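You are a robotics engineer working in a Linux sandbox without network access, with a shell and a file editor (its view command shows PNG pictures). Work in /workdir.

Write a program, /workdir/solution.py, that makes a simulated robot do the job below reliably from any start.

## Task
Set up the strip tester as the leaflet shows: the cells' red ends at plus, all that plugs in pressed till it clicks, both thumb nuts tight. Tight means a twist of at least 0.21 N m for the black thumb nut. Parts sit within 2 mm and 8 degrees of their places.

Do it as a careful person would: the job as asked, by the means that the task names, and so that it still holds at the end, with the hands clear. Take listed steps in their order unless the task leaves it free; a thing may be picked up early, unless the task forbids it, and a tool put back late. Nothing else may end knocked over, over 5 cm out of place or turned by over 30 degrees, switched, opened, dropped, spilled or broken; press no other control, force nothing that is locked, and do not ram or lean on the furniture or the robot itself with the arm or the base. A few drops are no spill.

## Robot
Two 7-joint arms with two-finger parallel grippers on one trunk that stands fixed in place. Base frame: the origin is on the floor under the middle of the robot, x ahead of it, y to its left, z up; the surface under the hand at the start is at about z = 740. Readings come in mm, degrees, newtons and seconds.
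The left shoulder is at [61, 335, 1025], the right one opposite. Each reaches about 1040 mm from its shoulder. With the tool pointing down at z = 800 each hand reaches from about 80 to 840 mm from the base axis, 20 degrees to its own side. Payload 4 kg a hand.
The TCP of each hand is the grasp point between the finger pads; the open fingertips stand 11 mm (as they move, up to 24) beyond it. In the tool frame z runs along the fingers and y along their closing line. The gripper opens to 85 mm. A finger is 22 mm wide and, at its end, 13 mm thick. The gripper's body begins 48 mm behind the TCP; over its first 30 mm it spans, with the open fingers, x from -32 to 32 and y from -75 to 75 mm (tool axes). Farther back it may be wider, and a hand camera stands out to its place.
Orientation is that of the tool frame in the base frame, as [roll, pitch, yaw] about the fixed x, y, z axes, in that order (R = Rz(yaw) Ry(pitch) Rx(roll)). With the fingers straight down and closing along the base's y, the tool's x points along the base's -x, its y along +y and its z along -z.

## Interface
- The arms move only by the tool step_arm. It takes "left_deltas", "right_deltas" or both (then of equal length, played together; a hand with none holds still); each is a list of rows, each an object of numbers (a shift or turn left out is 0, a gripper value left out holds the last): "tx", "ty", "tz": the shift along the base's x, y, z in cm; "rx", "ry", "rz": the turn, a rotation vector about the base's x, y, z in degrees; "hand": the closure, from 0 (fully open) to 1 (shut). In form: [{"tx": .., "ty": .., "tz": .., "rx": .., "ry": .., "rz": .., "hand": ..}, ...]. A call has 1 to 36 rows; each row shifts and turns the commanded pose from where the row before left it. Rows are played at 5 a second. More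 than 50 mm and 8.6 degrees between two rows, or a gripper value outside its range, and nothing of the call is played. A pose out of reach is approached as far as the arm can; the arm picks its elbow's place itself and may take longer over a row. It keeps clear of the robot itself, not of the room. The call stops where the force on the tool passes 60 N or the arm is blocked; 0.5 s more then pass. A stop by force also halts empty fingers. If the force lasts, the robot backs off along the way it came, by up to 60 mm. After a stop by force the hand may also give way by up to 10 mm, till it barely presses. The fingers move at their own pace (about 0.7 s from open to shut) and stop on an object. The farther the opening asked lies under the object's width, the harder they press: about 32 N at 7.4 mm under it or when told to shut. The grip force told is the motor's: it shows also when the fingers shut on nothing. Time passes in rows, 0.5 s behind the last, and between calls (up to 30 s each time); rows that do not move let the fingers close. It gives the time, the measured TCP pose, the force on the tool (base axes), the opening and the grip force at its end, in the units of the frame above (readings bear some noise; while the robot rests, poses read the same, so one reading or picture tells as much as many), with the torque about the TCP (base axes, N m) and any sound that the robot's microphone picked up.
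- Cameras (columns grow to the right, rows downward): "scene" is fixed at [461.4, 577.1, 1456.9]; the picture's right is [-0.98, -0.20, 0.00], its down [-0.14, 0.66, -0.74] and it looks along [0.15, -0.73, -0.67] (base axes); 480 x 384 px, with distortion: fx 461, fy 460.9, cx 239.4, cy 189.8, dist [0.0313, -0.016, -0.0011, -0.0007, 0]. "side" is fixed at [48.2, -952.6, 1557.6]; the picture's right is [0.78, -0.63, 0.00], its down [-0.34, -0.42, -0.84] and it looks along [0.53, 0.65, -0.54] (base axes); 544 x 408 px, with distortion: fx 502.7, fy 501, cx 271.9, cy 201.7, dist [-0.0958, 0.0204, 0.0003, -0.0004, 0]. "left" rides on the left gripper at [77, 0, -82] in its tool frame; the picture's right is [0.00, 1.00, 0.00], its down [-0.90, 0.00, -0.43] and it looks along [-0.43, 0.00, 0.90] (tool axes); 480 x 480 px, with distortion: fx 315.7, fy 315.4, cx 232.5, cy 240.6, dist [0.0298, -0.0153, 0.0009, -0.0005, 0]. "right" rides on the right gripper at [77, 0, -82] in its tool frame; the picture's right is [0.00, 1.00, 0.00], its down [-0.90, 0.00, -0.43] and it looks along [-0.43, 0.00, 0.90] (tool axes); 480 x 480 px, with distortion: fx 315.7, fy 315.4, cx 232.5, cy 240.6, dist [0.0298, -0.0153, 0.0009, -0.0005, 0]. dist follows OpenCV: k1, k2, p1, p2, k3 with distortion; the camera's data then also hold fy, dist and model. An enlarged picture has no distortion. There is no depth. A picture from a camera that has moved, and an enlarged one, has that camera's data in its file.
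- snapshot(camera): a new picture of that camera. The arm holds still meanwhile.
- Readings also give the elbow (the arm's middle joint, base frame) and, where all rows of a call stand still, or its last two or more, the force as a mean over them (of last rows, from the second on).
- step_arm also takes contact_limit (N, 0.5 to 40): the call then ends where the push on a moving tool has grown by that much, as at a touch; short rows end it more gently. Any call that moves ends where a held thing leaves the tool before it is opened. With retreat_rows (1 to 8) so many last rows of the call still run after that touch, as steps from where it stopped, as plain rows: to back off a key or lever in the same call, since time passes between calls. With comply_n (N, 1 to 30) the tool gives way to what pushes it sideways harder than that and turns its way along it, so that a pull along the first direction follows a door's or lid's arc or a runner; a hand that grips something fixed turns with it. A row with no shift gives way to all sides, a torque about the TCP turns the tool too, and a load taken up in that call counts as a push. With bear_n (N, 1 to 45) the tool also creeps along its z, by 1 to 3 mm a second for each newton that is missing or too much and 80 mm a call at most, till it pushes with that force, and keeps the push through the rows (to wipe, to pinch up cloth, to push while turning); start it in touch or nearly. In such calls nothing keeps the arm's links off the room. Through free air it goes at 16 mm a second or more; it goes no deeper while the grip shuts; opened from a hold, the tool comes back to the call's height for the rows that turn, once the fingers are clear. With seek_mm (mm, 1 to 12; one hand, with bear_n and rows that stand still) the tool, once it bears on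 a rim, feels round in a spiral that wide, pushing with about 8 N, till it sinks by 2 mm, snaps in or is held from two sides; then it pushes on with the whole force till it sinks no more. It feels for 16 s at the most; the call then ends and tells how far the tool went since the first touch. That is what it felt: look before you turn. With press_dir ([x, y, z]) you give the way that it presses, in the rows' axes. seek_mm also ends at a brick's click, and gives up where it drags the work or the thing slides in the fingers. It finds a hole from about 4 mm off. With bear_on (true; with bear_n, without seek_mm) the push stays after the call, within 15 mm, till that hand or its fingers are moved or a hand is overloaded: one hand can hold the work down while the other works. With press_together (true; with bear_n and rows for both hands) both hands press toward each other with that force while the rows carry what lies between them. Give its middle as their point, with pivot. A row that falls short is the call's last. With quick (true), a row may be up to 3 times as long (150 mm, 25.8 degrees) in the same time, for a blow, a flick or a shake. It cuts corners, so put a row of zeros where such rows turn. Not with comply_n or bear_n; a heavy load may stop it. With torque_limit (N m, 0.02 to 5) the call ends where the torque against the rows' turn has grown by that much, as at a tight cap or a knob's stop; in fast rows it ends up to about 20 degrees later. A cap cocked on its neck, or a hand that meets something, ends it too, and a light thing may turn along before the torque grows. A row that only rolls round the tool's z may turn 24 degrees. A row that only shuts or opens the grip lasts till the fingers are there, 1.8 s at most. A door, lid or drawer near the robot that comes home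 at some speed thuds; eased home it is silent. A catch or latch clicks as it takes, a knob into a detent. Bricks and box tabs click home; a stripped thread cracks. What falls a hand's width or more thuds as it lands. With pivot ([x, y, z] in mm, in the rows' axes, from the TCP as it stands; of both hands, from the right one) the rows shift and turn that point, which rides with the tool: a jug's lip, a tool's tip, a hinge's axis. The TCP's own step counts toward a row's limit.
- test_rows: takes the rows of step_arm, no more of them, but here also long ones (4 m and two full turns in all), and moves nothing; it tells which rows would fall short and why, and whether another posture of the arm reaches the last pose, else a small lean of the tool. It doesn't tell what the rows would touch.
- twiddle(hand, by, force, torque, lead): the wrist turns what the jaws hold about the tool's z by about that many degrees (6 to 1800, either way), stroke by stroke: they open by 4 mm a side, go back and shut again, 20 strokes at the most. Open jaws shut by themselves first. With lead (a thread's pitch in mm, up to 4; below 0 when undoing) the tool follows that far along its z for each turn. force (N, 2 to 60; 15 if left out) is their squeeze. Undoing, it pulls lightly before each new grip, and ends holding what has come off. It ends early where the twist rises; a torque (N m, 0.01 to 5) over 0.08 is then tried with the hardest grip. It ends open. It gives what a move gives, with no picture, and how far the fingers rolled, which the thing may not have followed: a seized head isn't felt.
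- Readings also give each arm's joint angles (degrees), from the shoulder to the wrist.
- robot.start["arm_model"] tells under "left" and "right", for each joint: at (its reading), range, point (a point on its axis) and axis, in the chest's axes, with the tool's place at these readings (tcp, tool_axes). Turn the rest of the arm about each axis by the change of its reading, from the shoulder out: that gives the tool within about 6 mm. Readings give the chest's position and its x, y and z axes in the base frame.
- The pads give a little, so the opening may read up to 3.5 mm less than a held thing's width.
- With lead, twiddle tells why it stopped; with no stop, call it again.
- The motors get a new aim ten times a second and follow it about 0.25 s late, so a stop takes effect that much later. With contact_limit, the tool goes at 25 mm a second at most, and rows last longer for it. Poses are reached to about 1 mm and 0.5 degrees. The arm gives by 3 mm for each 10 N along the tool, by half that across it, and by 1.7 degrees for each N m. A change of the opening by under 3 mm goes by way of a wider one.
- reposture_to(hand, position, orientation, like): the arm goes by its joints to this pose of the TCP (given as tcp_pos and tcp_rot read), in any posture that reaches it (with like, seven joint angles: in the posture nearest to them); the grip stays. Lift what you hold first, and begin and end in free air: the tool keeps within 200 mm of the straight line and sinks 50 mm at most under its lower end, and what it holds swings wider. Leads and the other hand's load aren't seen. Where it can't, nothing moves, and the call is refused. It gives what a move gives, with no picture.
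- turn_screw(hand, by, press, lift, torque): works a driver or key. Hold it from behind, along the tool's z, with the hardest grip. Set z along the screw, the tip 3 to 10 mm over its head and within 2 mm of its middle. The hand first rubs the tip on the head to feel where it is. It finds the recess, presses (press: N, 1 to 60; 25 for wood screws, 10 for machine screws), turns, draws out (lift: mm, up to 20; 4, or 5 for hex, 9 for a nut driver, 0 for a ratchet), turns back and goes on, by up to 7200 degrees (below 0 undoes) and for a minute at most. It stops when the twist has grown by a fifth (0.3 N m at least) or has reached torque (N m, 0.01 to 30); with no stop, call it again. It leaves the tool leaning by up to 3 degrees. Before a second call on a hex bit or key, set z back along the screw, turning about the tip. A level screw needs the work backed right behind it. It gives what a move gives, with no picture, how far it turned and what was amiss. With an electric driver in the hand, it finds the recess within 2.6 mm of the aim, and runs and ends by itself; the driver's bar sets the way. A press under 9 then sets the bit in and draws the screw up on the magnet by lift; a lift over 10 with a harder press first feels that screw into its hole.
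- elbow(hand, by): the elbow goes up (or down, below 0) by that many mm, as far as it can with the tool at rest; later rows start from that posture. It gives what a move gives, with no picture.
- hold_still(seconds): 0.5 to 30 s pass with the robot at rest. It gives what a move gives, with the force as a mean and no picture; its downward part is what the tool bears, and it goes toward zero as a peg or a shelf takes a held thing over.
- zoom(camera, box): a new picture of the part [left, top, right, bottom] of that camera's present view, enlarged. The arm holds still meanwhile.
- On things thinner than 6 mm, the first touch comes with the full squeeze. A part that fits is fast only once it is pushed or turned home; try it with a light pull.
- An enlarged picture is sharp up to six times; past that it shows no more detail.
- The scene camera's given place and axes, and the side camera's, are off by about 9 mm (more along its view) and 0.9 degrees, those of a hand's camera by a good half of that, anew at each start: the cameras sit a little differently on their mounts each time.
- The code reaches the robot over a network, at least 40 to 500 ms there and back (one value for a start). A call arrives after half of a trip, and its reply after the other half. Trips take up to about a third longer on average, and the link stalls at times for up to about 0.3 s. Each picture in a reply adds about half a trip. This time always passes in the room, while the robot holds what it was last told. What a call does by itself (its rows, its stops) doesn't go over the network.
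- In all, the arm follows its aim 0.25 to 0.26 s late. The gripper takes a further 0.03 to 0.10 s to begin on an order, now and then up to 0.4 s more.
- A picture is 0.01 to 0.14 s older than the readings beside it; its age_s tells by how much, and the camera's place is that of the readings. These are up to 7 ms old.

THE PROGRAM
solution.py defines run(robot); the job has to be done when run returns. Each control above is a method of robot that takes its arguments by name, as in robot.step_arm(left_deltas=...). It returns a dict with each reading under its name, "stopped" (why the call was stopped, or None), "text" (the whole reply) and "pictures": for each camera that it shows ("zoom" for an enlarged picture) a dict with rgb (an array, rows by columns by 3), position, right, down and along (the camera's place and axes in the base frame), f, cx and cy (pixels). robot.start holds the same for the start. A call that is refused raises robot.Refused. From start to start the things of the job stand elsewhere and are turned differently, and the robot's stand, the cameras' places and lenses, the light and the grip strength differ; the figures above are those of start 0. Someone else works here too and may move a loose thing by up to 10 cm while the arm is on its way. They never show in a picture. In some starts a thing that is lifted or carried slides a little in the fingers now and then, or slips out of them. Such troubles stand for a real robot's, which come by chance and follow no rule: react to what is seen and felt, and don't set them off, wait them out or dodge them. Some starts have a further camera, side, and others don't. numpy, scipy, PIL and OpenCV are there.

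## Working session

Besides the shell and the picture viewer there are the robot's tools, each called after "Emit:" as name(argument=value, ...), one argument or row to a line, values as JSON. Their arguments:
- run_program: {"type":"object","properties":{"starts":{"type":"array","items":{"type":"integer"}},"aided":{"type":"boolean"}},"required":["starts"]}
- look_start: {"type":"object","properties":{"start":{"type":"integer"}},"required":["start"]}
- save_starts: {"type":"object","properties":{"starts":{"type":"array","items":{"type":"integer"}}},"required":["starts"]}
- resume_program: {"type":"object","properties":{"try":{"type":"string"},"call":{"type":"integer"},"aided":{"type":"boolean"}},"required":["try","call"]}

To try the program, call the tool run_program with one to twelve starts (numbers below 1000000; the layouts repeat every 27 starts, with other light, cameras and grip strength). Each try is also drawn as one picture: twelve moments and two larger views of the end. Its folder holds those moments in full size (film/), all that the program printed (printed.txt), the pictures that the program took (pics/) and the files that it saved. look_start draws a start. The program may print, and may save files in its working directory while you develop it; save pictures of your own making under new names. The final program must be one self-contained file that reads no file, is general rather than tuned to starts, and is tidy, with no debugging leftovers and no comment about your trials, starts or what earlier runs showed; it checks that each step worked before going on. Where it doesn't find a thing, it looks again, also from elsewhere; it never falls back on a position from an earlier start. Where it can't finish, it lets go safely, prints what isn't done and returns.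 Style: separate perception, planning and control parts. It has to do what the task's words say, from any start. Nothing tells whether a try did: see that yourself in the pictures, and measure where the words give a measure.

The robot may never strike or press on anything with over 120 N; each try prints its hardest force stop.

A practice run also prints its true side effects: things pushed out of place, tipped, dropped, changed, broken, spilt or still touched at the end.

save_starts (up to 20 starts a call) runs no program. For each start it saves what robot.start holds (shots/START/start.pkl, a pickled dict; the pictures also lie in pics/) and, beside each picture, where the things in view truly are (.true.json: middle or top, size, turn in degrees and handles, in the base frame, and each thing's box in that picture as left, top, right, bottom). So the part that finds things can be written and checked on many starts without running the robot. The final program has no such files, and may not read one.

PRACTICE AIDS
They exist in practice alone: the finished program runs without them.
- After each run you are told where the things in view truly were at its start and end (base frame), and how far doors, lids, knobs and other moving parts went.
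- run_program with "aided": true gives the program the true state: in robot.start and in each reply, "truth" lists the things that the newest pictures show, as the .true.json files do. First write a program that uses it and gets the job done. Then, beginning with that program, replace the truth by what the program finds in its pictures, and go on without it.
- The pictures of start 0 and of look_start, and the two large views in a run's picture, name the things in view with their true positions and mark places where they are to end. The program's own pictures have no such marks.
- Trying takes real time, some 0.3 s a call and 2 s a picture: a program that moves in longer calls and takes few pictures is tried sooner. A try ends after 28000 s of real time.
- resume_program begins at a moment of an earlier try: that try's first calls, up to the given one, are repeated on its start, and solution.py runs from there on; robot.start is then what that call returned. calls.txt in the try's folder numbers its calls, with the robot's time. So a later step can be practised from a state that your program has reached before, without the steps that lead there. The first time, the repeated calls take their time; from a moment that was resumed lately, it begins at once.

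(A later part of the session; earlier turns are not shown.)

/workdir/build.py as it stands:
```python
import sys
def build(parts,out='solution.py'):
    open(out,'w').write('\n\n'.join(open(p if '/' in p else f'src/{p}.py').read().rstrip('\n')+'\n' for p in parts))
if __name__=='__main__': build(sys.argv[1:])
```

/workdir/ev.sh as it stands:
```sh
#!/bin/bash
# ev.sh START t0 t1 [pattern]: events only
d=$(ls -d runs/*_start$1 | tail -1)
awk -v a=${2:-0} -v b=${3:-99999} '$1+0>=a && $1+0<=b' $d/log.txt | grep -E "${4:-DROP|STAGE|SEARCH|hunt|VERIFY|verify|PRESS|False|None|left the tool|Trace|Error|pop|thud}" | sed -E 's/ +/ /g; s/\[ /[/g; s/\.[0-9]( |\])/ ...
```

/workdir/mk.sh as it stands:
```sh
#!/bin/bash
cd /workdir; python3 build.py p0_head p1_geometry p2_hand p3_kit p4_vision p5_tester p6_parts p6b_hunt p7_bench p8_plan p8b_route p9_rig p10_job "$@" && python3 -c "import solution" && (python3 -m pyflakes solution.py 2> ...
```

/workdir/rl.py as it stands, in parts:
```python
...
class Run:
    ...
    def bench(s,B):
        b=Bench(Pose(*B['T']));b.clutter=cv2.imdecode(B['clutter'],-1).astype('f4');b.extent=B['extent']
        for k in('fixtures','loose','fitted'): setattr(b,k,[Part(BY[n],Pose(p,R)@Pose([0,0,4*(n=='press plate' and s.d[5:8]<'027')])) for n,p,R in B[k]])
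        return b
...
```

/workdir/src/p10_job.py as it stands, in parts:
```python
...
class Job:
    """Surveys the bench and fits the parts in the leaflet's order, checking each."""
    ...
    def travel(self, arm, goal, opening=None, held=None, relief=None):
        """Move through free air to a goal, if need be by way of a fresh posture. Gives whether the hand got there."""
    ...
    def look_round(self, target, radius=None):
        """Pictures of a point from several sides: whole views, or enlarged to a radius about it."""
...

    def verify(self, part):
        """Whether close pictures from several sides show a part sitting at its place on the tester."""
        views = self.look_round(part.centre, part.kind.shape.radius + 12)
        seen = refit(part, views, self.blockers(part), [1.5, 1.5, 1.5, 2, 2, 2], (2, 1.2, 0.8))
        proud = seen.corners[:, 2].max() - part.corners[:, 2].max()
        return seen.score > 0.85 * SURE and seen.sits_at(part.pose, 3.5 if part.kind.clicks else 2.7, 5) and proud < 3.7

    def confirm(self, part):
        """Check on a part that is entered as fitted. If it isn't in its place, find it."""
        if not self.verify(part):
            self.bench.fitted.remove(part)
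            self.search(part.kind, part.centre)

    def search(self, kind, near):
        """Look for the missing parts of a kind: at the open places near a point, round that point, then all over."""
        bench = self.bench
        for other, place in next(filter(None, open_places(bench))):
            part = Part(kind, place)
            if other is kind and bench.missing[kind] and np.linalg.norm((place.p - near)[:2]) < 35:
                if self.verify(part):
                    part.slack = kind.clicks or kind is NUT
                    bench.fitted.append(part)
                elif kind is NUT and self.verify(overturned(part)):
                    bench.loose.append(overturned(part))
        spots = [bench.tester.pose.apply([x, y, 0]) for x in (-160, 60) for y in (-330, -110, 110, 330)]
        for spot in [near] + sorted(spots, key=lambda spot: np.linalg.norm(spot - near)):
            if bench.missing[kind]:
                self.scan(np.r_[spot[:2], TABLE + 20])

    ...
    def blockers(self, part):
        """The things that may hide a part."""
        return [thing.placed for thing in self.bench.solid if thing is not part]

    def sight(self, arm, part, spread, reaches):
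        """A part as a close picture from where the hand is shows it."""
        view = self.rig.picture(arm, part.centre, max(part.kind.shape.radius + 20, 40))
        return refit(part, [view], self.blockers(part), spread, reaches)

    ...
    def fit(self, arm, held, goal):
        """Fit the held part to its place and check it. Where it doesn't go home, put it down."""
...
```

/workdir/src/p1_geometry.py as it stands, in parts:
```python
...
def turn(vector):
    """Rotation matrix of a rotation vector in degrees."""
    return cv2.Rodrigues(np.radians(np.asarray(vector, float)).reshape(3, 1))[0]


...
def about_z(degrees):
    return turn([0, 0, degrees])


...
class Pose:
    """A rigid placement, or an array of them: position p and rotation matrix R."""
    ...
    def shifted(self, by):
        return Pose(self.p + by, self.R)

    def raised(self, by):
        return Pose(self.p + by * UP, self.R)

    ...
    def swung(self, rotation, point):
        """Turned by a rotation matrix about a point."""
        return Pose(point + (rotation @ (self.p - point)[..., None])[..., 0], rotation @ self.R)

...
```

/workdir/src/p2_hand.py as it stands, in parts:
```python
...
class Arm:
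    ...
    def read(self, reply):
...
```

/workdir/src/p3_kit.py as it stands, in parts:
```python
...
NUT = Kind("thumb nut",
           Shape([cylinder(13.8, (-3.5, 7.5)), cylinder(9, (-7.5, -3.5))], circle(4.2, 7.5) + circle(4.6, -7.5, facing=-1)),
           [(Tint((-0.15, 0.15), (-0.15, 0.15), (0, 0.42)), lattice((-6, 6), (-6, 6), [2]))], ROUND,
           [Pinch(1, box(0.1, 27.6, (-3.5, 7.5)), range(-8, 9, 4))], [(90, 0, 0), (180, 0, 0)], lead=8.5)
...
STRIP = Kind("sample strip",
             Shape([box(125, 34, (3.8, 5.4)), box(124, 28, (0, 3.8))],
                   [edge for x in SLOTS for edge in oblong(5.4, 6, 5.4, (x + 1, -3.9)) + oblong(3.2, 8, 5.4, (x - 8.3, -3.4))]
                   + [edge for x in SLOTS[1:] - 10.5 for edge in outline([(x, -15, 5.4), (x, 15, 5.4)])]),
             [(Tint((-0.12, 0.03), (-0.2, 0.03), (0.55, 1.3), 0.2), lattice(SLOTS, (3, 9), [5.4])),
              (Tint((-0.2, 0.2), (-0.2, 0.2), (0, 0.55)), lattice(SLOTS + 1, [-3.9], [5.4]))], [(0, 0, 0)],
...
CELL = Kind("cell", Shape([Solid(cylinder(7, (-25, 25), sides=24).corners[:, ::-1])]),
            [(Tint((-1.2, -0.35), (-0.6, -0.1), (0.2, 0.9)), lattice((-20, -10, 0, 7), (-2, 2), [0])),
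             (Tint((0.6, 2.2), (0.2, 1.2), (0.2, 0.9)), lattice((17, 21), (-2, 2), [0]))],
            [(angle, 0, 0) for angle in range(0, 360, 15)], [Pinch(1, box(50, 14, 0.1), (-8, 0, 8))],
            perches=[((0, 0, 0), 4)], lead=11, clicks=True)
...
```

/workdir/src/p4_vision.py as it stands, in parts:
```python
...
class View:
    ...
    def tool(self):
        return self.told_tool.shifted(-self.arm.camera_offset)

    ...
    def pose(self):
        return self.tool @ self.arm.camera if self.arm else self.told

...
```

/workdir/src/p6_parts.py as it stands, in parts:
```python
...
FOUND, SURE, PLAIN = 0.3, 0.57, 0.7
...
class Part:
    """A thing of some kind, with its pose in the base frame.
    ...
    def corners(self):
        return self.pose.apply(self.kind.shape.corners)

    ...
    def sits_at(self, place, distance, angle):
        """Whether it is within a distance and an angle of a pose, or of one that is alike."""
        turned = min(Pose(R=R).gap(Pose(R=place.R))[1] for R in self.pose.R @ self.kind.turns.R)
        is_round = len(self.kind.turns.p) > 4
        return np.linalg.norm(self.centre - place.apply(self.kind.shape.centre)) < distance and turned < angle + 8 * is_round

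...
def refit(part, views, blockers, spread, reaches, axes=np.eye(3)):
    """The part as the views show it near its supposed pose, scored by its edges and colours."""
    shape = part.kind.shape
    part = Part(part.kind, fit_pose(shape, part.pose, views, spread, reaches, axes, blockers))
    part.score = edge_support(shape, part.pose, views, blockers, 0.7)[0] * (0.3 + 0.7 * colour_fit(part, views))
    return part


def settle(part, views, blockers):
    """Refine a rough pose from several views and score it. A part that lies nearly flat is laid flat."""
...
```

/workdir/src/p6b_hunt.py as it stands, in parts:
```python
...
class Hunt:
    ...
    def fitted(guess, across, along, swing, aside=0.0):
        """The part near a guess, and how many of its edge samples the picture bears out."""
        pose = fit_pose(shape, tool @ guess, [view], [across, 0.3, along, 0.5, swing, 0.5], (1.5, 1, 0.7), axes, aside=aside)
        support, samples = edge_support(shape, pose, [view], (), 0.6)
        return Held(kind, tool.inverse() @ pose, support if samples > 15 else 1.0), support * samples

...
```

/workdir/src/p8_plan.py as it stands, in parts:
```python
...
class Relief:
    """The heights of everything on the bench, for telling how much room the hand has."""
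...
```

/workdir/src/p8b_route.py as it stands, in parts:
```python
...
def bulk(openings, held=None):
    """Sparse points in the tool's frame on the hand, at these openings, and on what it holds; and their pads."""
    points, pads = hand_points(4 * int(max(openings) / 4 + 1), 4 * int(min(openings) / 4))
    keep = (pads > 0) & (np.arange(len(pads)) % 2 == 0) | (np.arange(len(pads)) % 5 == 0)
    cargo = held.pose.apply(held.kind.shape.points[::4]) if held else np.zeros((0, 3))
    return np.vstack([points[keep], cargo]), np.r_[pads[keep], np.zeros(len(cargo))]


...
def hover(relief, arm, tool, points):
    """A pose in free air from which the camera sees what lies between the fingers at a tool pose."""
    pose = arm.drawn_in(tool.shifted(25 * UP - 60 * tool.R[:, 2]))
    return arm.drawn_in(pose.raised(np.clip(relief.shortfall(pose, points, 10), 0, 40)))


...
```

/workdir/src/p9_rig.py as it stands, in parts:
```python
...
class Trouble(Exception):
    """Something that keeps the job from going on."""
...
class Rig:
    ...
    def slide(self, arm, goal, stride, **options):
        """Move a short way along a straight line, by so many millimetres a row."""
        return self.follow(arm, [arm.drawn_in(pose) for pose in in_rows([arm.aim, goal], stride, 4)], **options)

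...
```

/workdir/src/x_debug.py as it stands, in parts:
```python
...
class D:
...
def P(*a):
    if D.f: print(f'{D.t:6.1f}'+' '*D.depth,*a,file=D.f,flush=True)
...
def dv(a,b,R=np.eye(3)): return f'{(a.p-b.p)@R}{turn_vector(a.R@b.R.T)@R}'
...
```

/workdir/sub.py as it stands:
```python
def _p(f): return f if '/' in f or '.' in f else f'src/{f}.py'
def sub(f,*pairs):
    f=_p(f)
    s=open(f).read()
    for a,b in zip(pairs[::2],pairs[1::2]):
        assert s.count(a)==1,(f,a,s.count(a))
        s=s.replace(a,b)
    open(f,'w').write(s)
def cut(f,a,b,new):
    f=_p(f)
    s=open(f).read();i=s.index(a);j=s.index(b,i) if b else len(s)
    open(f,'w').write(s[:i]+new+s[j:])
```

View /workdir/v/a.png

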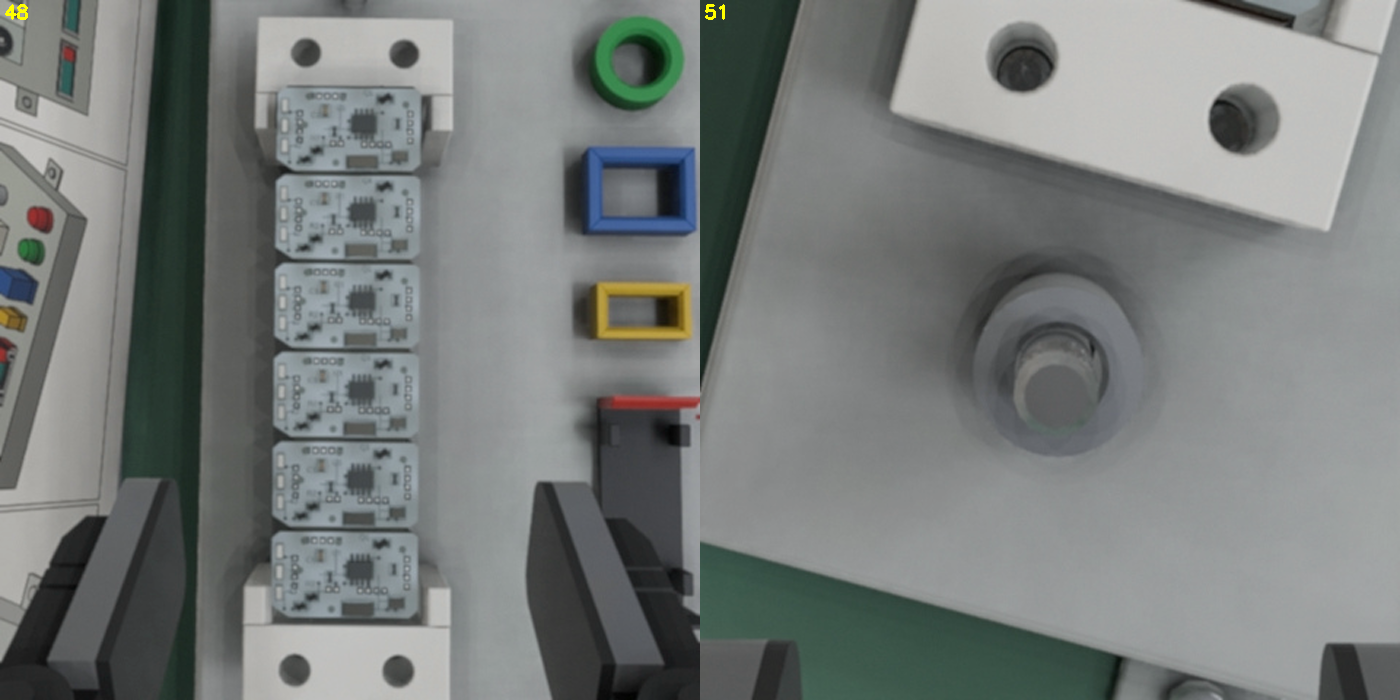

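```bash
cd /workdir && export OMP_NUM_THREADS=1 OPENBLAS_NUM_THREADS=1 && cat > e.py <<'EOF'
exec(open('sub.py').read())
cut('p10_job','    def verify(self, part):','    def confirm(self, part):','''    def verify(self, part):
        """Whether close pictures from several sides show a part sitting at its place on the tester.

        The strip may have caught on an end stop, so a raised pose is tried for it too.
        """
        views = self.look_round(part.centre, part.kind.shape.radius + 12)
        lifts, allowed = ((0, 3), 2.5) if part.kind is STRIP else ((0,), 3.7)
        seen = max((refit(Part(part.kind, part.pose.raised(lift)), views, self.blockers(part),
                          [1.5, 1.5, 1.5, 2 + lift, 2 + lift, 2], (2, 1.2, 0.8)) for lift in lifts), key=lambda fit: fit.score)
        proud = seen.corners[:, 2].max() - part.corners[:, 2].max()
        return seen.score > 0.85 * SURE and seen.sits_at(part.pose, 3.5 if part.kind.clicks else 2.7, 5) and proud < allowed

''')
sub('p10_job','''        bench.fitted.append(part)
        self.travel(arm, hover(Relief(bench), arm, tool, bulk([arm.opening])[0]))
        seen = self.sight(arm, part, [1.5, 1.5, 0, 0, 0, 2], (2, 1.2, 0.8))
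        if not (seen.score > SURE and seen.sits_at(part.pose, 2.2, 4)):
''','''        bench.fitted.append(part)
        self.travel(arm, hover(Relief(bench), arm, tool, bulk([arm.opening])[0]))
        seen = self.sight(arm, part, [1.5, 1.5, 0, 0, 0, 2], (2, 1.2, 0.8))
        if part.kind is STRIP or not (seen.score > SURE and seen.sits_at(part.pose, 2.2, 4)):
''')
EOF
python3 e.py; cat > src/x_flip.py <<'EOF'
D.cap=2600
_np=next_places;FL=dict(n=0,s=0);HR=np.random.default_rng(int(time.time()*1000)%100000)
def next_places(bench):
    kind,places=_np(bench)
    if kind is CELL: raise Trouble('harness done')
    if kind is NUT and FL['n']<1: places=[p@Pose(R=turn([180,0,0])) for p in places];P('FLIP goal')
    return kind,places
_rp=rest_poses
def rest_poses(bench,part,rests): return _rp(bench,part,[NUT.upright]+NUT.tumbles if rests[0] is NUT.upright else rests)
_insp=Job.inspect
def inspect(self,arm,part,tool):
    if part.kind is NUT and part.pose.tilt>90:
        FL['n']+=1;slack=part.slack;part=Part(NUT,part.pose@Pose(R=turn([180,0,0])));part.slack=slack;P('FLIP placed')
    return _insp(self,arm,part,tool)
Job.inspect=inspect
_ins=Job.insert
def insert(self,arm,held,tool,goal):
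    if held.kind is STRIP and FL['s']<2:
        FL['s']+=1;s=HR.choice([-1,1]);t=[tool.shifted([1.7*s,0,0]),tool.shifted([0,3.2*s,0]),tool.swung(about_z(.9*s),goal.p).shifted([HR.choice([-1,1])*1.,0,0])][HR.integers(3)];P('PROP',dv(t,tool))
        self.rig.slide(arm,t.raised(10),4,contact_limit=4);arm.settle(None);self.rig.slide(arm,t.raised(-1),2,contact_limit=2.5);return True
    return _ins(self,arm,held,tool,goal)
Job.insert=insert
EOF
./mk.sh && python3 lint.py; ./mk.sh x_debug x_flip
```

```text
unused []
2719 lines; over 120: 53 over 130: 0 127
no doc: ['read', 'points_in', 'make', 'make', 'cost']
```

Emit:
run_program(
  starts=[370,372,355,328],
)

```text
start 370: the program ran to its end; ended at 1412 s after 554 calls; force stops 0; side effects: none; picture: runs/031_start370/film.png
truly, at the start (base frame, mm): white end stop middle [517.0, 278.0, 756.0], turned 162.0 degrees; spacer sleeve middle [660.0, -84.0, 756.0], turned 107.0 degrees; white end stop middle [770.0, 366.0, 756.0], turned 66.0 degrees; spacer sleeve middle [471.0, -162.0, 756.0], turned 48.0 degrees; sample strip middle [583.0, 13.0, 755.0], turned -123.0 degrees; clear press plate middle [585.0, 250.0, 756.0], turned -90.0 degrees; brown probe block middle [689.0, 299.0, 752.0], turned 172.0 degrees; brown probe block middle [509.0, 197.0, 752.0], turned -62.0 degrees; brown probe block middle [454.0, 197.0, 752.0], turned -98.0 degrees; brown probe block middle [682.0, 351.0, 752.0], turned 96.0 degrees; brown probe block middle [510.0, 133.0, 752.0], turned -62.0 degrees; brown probe block middle [453.0, -42.0, 752.0], turned 168.0 degrees; black thumb nut middle [716.0, -146.0, 747.0], turned -102.0 degrees; black thumb nut middle [772.0, -155.0, 747.0], turned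 26.0 degrees; teal round cell middle [543.0, -158.0, 749.0], turned 80.0 degrees; teal round cell middle [600.0, -105.0, 751.0], turned -90.0 degrees
truly, at the end (base frame, mm): white end stop middle [758.0, 179.0, 790.0], turned 89.0 degrees; spacer sleeve middle [759.0, 6.0, 790.0], turned 57.0 degrees; white end stop middle [759.0, 41.0, 790.0], turned -89.0 degrees; spacer sleeve middle [759.0, 214.0, 790.0], turned 40.0 degrees; sample strip middle [758.0, 110.0, 803.0], turned -89.0 degrees; clear press plate middle [759.0, 110.0, 811.0], turned -90.0 degrees; brown probe block middle [759.0, 163.0, 788.0], turned -90.0 degrees; brown probe block middle [759.0, 120.0, 788.0], turned 89.0 degrees; brown probe block middle [759.0, 142.0, 788.0], turned -90.0 degrees; brown probe block middle [759.0, 57.0, 788.0], turned 90.0 degrees; brown probe block middle [759.0, 78.0, 788.0], turned -90.0 degrees; brown probe block middle [759.0, 99.0, 788.0], turned 90.0 degrees; black thumb nut middle [759.0, 214.0, 822.0], turned -21.0 degrees; black thumb nut middle [759.0, 6.0, 822.0], turned 5.0 degrees; teal round cell middle [543.0, -158.0, 749.0], turned 80.0 degrees; teal round cell middle [600.0, -105.0, 751.0], turned -90.0 degrees
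Stopped: harness done. Not done: cell (not fitted), cell (not fitted), fuse (not fitted), relay (not fitted), green lamp (not fitted), red lamp (not fitted).
fitted 14 t 1412.3 MB 316 cpu 308

start 372: the program ran to its end; ended at 1337 s after 478 calls; force stops 0; side effects: none; picture: runs/031_start372/film.png
truly, at the start (base frame, mm): white end stop middle [759.0, 266.0, 756.0], turned -16.0 degrees; spacer sleeve middle [859.0, -230.0, 756.0], turned -88.0 degrees; white end stop middle [696.0, 212.0, 756.0], turned 108.0 degrees; spacer sleeve middle [532.0, -62.0, 756.0], turned -69.0 degrees; sample strip middle [585.0, -65.0, 755.0], turned -90.0 degrees; clear press plate middle [598.0, 136.0, 756.0], turned -85.0 degrees; brown probe block middle [469.0, -67.0, 752.0], turned -151.0 degrees; brown probe block middle [478.0, 76.0, 752.0], turned -89.0 degrees; brown probe block middle [699.0, 350.0, 752.0], turned -64.0 degrees; brown probe block middle [490.0, 249.0, 752.0], turned -83.0 degrees; brown probe block middle [533.0, 298.0, 752.0], turned 180.0 degrees; brown probe block middle [531.0, 78.0, 752.0], turned -110.0 degrees; black thumb nut middle [756.0, -189.0, 747.0], turned 82.0 degrees; black thumb nut middle [816.0, -230.0, 747.0], turned -63.0 degrees; teal round cell middle [519.0, -130.0, 747.0], turned 30.0 degrees; teal round cell middle [600.0, -205.0, 751.0], turned -90.0 degrees
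truly, at the end (base frame, mm): white end stop middle [759.0, -59.0, 790.0], turned -90.0 degrees; spacer sleeve middle [759.0, -94.0, 790.0], turned -32.0 degrees; white end stop middle [760.0, 79.0, 790.0], turned 90.0 degrees; spacer sleeve middle [759.0, 114.0, 790.0], turned 21.0 degrees; sample strip middle [759.0, 11.0, 803.0], turned -90.0 degrees; clear press plate middle [759.0, 9.0, 811.0], turned -90.0 degrees; brown probe block middle [759.0, -1.0, 788.0], turned 90.0 degrees; brown probe block middle [759.0, -43.0, 788.0], turned -90.0 degrees; brown probe block middle [759.0, 20.0, 788.0], turned -90.0 degrees; brown probe block middle [759.0, -22.0, 788.0], turned -90.0 degrees; brown probe block middle [759.0, 62.0, 788.0], turned -90.0 degrees; brown probe block middle [759.0, 41.0, 788.0], turned -91.0 degrees; black thumb nut middle [759.0, 114.0, 822.0], turned -171.0 degrees; black thumb nut middle [759.0, -94.0, 822.0], turned -69.0 degrees; teal round cell middle [519.0, -130.0, 747.0], turned 30.0 degrees; teal round cell middle [600.0, -205.0, 751.0], turned -90.0 degrees
Stopped: harness done. Not done: cell (not fitted), cell (not fitted), fuse (not fitted), relay (not fitted), green lamp (not fitted), red lamp (not fitted).
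fitted 14 t 1337.3 MB 284 cpu 227

start 355: the program ran to its end; ended at 1314 s after 452 calls; force stops 0; side effects: none; picture: runs/031_start355/film.png
truly, at the start (base frame, mm): white end stop middle [418.0, 40.0, 756.0], turned 139.0 degrees; spacer sleeve middle [633.0, -254.0, 756.0], turned 92.0 degrees; white end stop middle [673.0, 264.0, 756.0], turned -53.0 degrees; spacer sleeve middle [538.0, -51.0, 756.0], turned -69.0 degrees; sample strip middle [483.0, -61.0, 755.0], turned -90.0 degrees; clear press plate middle [485.0, 150.0, 756.0], turned -90.0 degrees; brown probe block middle [410.0, 247.0, 752.0], turned -56.0 degrees; brown probe block middle [544.0, 234.0, 752.0], turned -67.0 degrees; brown probe block middle [600.0, 284.0, 752.0], turned -51.0 degrees; brown probe block middle [421.0, 109.0, 752.0], turned 148.0 degrees; brown probe block middle [372.0, 112.0, 752.0], turned -90.0 degrees; brown probe block middle [603.0, 197.0, 752.0], turned 55.0 degrees; black thumb nut middle [692.0, -217.0, 747.0], turned 4.0 degrees; black thumb nut middle [781.0, -233.0, 747.0], turned 176.0 degrees; teal round cell middle [389.0, -194.0, 747.0], turned 138.0 degrees; teal round cell middle [620.0, -185.0, 747.0], turned 103.0 degrees
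truly, at the end (base frame, mm): white end stop middle [658.0, 79.0, 790.0], turned 90.0 degrees; spacer sleeve middle [659.0, -94.0, 790.0], turned 34.0 degrees; white end stop middle [660.0, -60.0, 790.0], turned -90.0 degrees; spacer sleeve middle [659.0, 114.0, 790.0], turned -148.0 degrees; sample strip middle [658.0, 9.0, 803.0], turned -89.0 degrees; clear press plate middle [659.0, 11.0, 811.0], turned -90.0 degrees; brown probe block middle [659.0, -22.0, 788.0], turned -90.0 degrees; brown probe block middle [659.0, -43.0, 788.0], turned -90.0 degrees; brown probe block middle [659.0, 62.0, 788.0], turned -90.0 degrees; brown probe block middle [659.0, 20.0, 788.0], turned 91.0 degrees; brown probe block middle [659.0, 41.0, 788.0], turned -90.0 degrees; brown probe block middle [659.0, -1.0, 788.0], turned 90.0 degrees; black thumb nut middle [659.0, 114.0, 822.0], turned -168.0 degrees; black thumb nut middle [659.0, -94.0, 822.0], turned 170.0 degrees; teal round cell middle [389.0, -194.0, 747.0], turned 138.0 degrees; teal round cell middle [620.0, -185.0, 747.0], turned 103.0 degrees
Stopped: harness done. Not done: cell (not fitted), cell (not fitted), fuse (not fitted), relay (not fitted), green lamp (not fitted), red lamp (not fitted).
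fitted 14 t 1314.0 MB 285 cpu 284

start 328: the program ran to its end; ended at 1208 s after 437 calls; force stops 0; side effects: none; picture: runs/031_start328/film.png
truly, at the start (base frame, mm): white end stop middle [418.0, 40.0, 756.0], turned 139.0 degrees; spacer sleeve middle [633.0, -254.0, 756.0], turned 92.0 degrees; white end stop middle [673.0, 264.0, 756.0], turned -53.0 degrees; spacer sleeve middle [538.0, -51.0, 756.0], turned -69.0 degrees; sample strip middle [483.0, -61.0, 755.0], turned -90.0 degrees; clear press plate middle [485.0, 150.0, 756.0], turned -90.0 degrees; brown probe block middle [410.0, 247.0, 752.0], turned -56.0 degrees; brown probe block middle [544.0, 234.0, 752.0], turned -67.0 degrees; brown probe block middle [600.0, 284.0, 752.0], turned -51.0 degrees; brown probe block middle [421.0, 109.0, 752.0], turned 148.0 degrees; brown probe block middle [372.0, 112.0, 752.0], turned -90.0 degrees; brown probe block middle [603.0, 197.0, 752.0], turned 55.0 degrees; black thumb nut middle [692.0, -217.0, 747.0], turned 4.0 degrees; black thumb nut middle [781.0, -233.0, 747.0], turned 176.0 degrees; teal round cell middle [389.0, -194.0, 747.0], turned 138.0 degrees; teal round cell middle [620.0, -185.0, 747.0], turned 103.0 degrees
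truly, at the end (base frame, mm): white end stop middle [659.0, 79.0, 790.0], turned 91.0 degrees; spacer sleeve middle [660.0, -94.0, 790.0], turned 52.0 degrees; white end stop middle [660.0, -59.0, 790.0], turned -90.0 degrees; spacer sleeve middle [659.0, 114.0, 790.0], turned -161.0 degrees; sample strip middle [660.0, 9.0, 803.0], turned -90.0 degrees; clear press plate middle [659.0, 10.0, 811.0], turned -90.0 degrees; brown probe block middle [659.0, -21.0, 788.0], turned -90.0 degrees; brown probe block middle [659.0, -42.0, 788.0], turned -90.0 degrees; brown probe block middle [659.0, 20.0, 788.0], turned -90.0 degrees; brown probe block middle [659.0, 41.0, 788.0], turned 91.0 degrees; brown probe block middle [659.0, 62.0, 788.0], turned -90.0 degrees; brown probe block middle [659.0, 0.0, 788.0], turned 90.0 degrees; black thumb nut middle [659.0, 114.0, 822.0], turned -171.0 degrees; black thumb nut middle [659.0, -94.0, 822.0], turned 168.0 degrees; teal round cell middle [389.0, -194.0, 747.0], turned 138.0 degrees; teal round cell middle [620.0, -185.0, 747.0], turned 103.0 degrees
Stopped: harness done. Not done: cell (not fitted), cell (not fitted), fuse (not fitted), relay (not fitted), green lamp (not fitted), red lamp (not fitted).
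fitted 14 t 1208.3 MB 291 cpu 274
```

```bash
cd /workdir; for s in 370 372 355 328; do echo "== $s"; ./ev.sh $s 0 99999 'PROP|FLIP p|STAGE|SEARCH|hunt|~ verify|verify ->|TIGHTEN|INSERT . <(thumb|sample)|False|None|left the tool|Trace|pop|thud' 140; done
```

```text
== 370
 332 PROP [-1 0 0][-0 0 0]
 352 verify -> True
 369 SEARCH sleeve [660 -84 756]
 379 hunt#0 v52+4 r160 27s <sleeve [681 -143 756] t0 h5 s0.71> <sleeve [518 -222 748] t90 h90 s0.51> <sleeve [686 -249 754] t28 h-41 s0.47>
 417 hunt#1 v56+4 r12 9s <sleeve [681 -143 756] t0 h64 s0.90>
 417 take -> None
 542 TAKE <move 12 R <nut [716 -145 747] t0 h-3 s0.96> pick [716 -159 767] y-93 l[2 50] w28 to [510 15 753] STAGE>
 589 . still_holds R 2 [716 -159 794] y-92 l[2 50] e [0 0 -1] 0 F [0 0 -1] T [-2 0 -3] w0.1/11 sw22 STOP:stopped in row 1 (right hand): the 
 591 SEARCH nut [716 -140 807]
 601 hunt#2 v70+4 r160 15s <nut [720 -153 747] t0 h10 s0.97> <nut [771 -154 762] t173 h-12 s0.36>
 628 hunt#3 v74+4 r12 8s <nut [721 -154 747] t0 h127 s1.00>
 628 TAKE <move 11 R <nut [721 -154 747] t0 h127 s1.00> pick [714 -145 768] y-53 l[18 -24] w28 to [510 235 753] STAGE>
 707 INSERT L <nut [-2 0 22] t60 h180 s0.99> [749 196 839] [759 214 830]
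 732 FLIP placed
 747 verify -> True
 747 TIGHTEN <nut [759 214 830] t0 h-0 s1.00>
 948 TAKE <move 17 L <nut [759 214 822] t180 h-0 s1.00> pick [752 201 839] y-120 l[25 43] w28 to [515 230 753] STAGE>
1010 INSERT R <nut [-7 0 21] t160 h0 s1.00> [758 5 853] [759 6 830]
1019 TIGHTEN <nut [759 6 830] t0 h-0 s1.00>
1252 INSERT L <nut [-1 0 22] t130 h-180 s1.00> [755 229 844] [759 214 830]
1259 TIGHTEN <nut [759 214 830] t0 h-0 s1.00>
== 372
 361 PROP [-0 -0 0][0 -0 -0]
 387 verify -> True
 507 TAKE <move 12 R <nut [756 -188 747] t0 h0 s0.94> pick [752 -201 767] y-105 l[13 48] w28 to [521 25 753] STAGE>
 596 hunt#0 v61+4 r12 9s <nut [524 31 753] t90 h60 s0.98>
 596 take -> None
 628 INSERT R <nut [-2 0 20] t60 h-0 s0.97> [748 -82 842] [759 -94 830]
 635 FLIP placed
 652 verify -> True
 652 TIGHTEN <nut [759 -94 830] t0 h-0 s1.00>
 880 TAKE <move 18 L <nut [759 -94 822] t180 h-0 s1.00> pick [755 -79 839] y105 l[13 -48] w28 to [511 140 753] STAGE>
 906 REPOSTURE_TO [array([-31.3, 7.5, -8.7, 101.6, 1.4, 71.1, 132])] None
 958 INSERT R <nut [-8 0 22] t160 h0 s0.99> [759 -93 853] [759 -94 830]
 972 TIGHTEN <nut [759 -94 830] t0 h-0 s1.00>
1159 INSERT L <nut [-1 -0 21] t130 h0 s1.00> [749 103 844] [759 114 830]
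1165 PARK L None True
1180 REPOSTURE_TO [array([-27.9, 7.2, -4.7, 101.9, 0.7, 70.8, 132])] None
1187 TIGHTEN <nut [759 114 830] t0 h-0 s1.00>
== 355
 140 SEARCH block [599 283 752]
 154 hunt#0 v22+4 r160 13s <block [621 209 752] t0 h-131 s0.77>
 182 hunt#1 v26+4 r12 11s <block [621 209 752] t0 h49 s0.99>
 182 take -> None
 449 PROP [-1 0 0][0 0 0]
 474 verify -> True
 499 hunt#2 v60+4 r12 11s <sleeve [537 -50 756] t0 h1 s0.95>
 499 take -> None
 619 TAKE <move 11 R <nut [691 -216 747] t0 h-3 s0.93> pick [691 -230 767] y-93 l[2 50] w28 to [420 20 753] STAGE>
 704 hunt#3 v76+4 r12 9s <nut [418 15 753] t90 h-120 s0.98>
 704 take -> None
 740 INSERT R <nut [-3 0 21] t61 h180 s0.98> [663 97 843] [659 114 830]
 747 FLIP placed
 765 verify -> True
 765 TIGHTEN <nut [659 114 830] t0 h-0 s1.00>
 953 TAKE <move 17 L <nut [659 114 822] t180 h-0 s1.00> pick [648 103 839] y-135 l[35 35] w28 to [410 135 753] STAGE>
1025 INSERT R <nut [-4 0 21] t169 h-0 s0.99> [659 -93 852] [659 -93 830]
1036 TIGHTEN <nut [659 -93 830] t0 h-0 s1.00>
1179 INSERT L <nut [-2 0 21] t131 h-180 s0.99> [663 128 845] [659 114 830]
1190 TIGHTEN <nut [659 114 830] t0 h-0 s1.00>
== 328
 358 PROP [0 0 0][-0 0 -0]
 381 verify -> True
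 481 TAKE <move 11 R <nut [692 -217 747] t0 h-0 s0.96> pick [692 -230 767] y-90 l[0 50] w28 to [420 20 753] STAGE>
 562 hunt#0 v61+4 r12 9s <nut [424 26 753] t90 h-120 s1.00>
 562 take -> None
 597 INSERT R <nut [-2 -0 20] t59 h-180 s0.99> [663 98 842] [659 114 830]
 603 FLIP placed
 619 verify -> True
 619 TIGHTEN <nut [659 114 830] t0 h0 s1.00>
 801 TAKE <move 17 L <nut [659 114 822] t180 h0 s1.00> pick [648 103 839] y-135 l[35 35] w28 to [410 135 753] STAGE>
 871 INSERT R <nut [-3 0 22] t170 h0 s0.98> [659 -94 852] [659 -94 830]
 880 TIGHTEN <nut [659 -94 830] t0 h0 s1.00>
1001 SEARCH nut [410 135 753]
1017 hunt#1 v79+4 r160 21s <nut [415 131 753] t90 h-29 s0.80>
1053 hunt#2 v83+4 r12 8s <nut [415 131 753] t90 h-29 s0.99>
1053 take -> None
1081 INSERT L <nut [-0 0 22] t130 h-180 s0.99> [663 130 844] [659 114 830]
1089 TIGHTEN <nut [659 114 830] t0 h0 s1.00>
```

```bash
cd /workdir && export OMP_NUM_THREADS=1 OPENBLAS_NUM_THREADS=1 && cp -r src src_old12 && ./mk.sh && python3 lint.py && grep -c 'harness\|class D:\|pickle\|open(' solution.py; head -20 solution.py; for r in 027 028 029 030 031; do echo "== $r"; for d in runs/${r}_*; do echo -n "$(stat -c '%w' $d | cut -c12-16)/$(stat -c '%y' $d/film.png | cut -c12-16)/$(stat -c '%y' $d/log.txt | cut -c12-16) "; done; echo; done; ps aux --sort=-%cpu | head -4 | cut -c1-150
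```

```text
unused []
2719 lines; over 120: 53 over 130: 0 127
no doc: ['read', 'points_in', 'make', 'make', 'cost']
0
"""Sets up the strip tester as its leaflet shows.

The hand cameras are calibrated on the tester, and the parts are found by fitting their shapes to the pictures.
Each part is then taken, carried, fitted and checked in the leaflet's order; one that is lost is looked for again.
Lengths are in millimetres and angles in degrees, in the robot's base frame unless another is named.
"""

import collections
import contextlib
import functools
import itertools

import cv2
import numpy as np
from scipy.spatial import ConvexHull, cKDTree
from scipy.spatial.transform import Rotation


# ======================================================================================
# Geometry
== 027
05:43/00:00/06:01 05:43/00:00/05:56 05:43/00:00/05:57 
== 028
06:04/00:00/06:41 06:05/00:00/06:42 06:05/00:00/06:33 06:04/00:00/06:40 06:05/00:00/06:37 06:05/00:00/06:43 06:05/00:00/06:44 06:04/00:00/06:37 06:05/00:00/06:53 06:05/00:00/06:39 06:05/00:00/06:38 06:04/00:00/06:35 
== 029
07:17/00:00/07:58 07:17/00:00/07:50 07:17/00:00/07:46 07:16/00:00/07:50 07:16/00:00/07:53 07:16/00:00/07:58 07:17/00:00/07:55 07:17/00:00/07:56 07:17/00:00/07:52 07:16/00:00/07:51 07:17/00:00/07:50 07:17/00:00/07:52 
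== 030
08:22/00:00/08:35 08:22/00:00/08:39 08:22/00:00/08:32 08:22/00:00/08:34 
== 031
08:44/00:00/09:11 08:44/00:00/09:12 08:44/00:00/09:17 08:44/00:00/09:13 
USER       PID %CPU %MEM    VSZ   RSS TTY      STAT START   TIME COMMAND
agent    14652 33.3  0.1   7112  4224 ?        R    11:48   0:00 ps aux --sort=-%cpu
agent    14324  1.4  0.0   5816  3104 ?        S    11:48   0:00 bash /dev/fd/3
```

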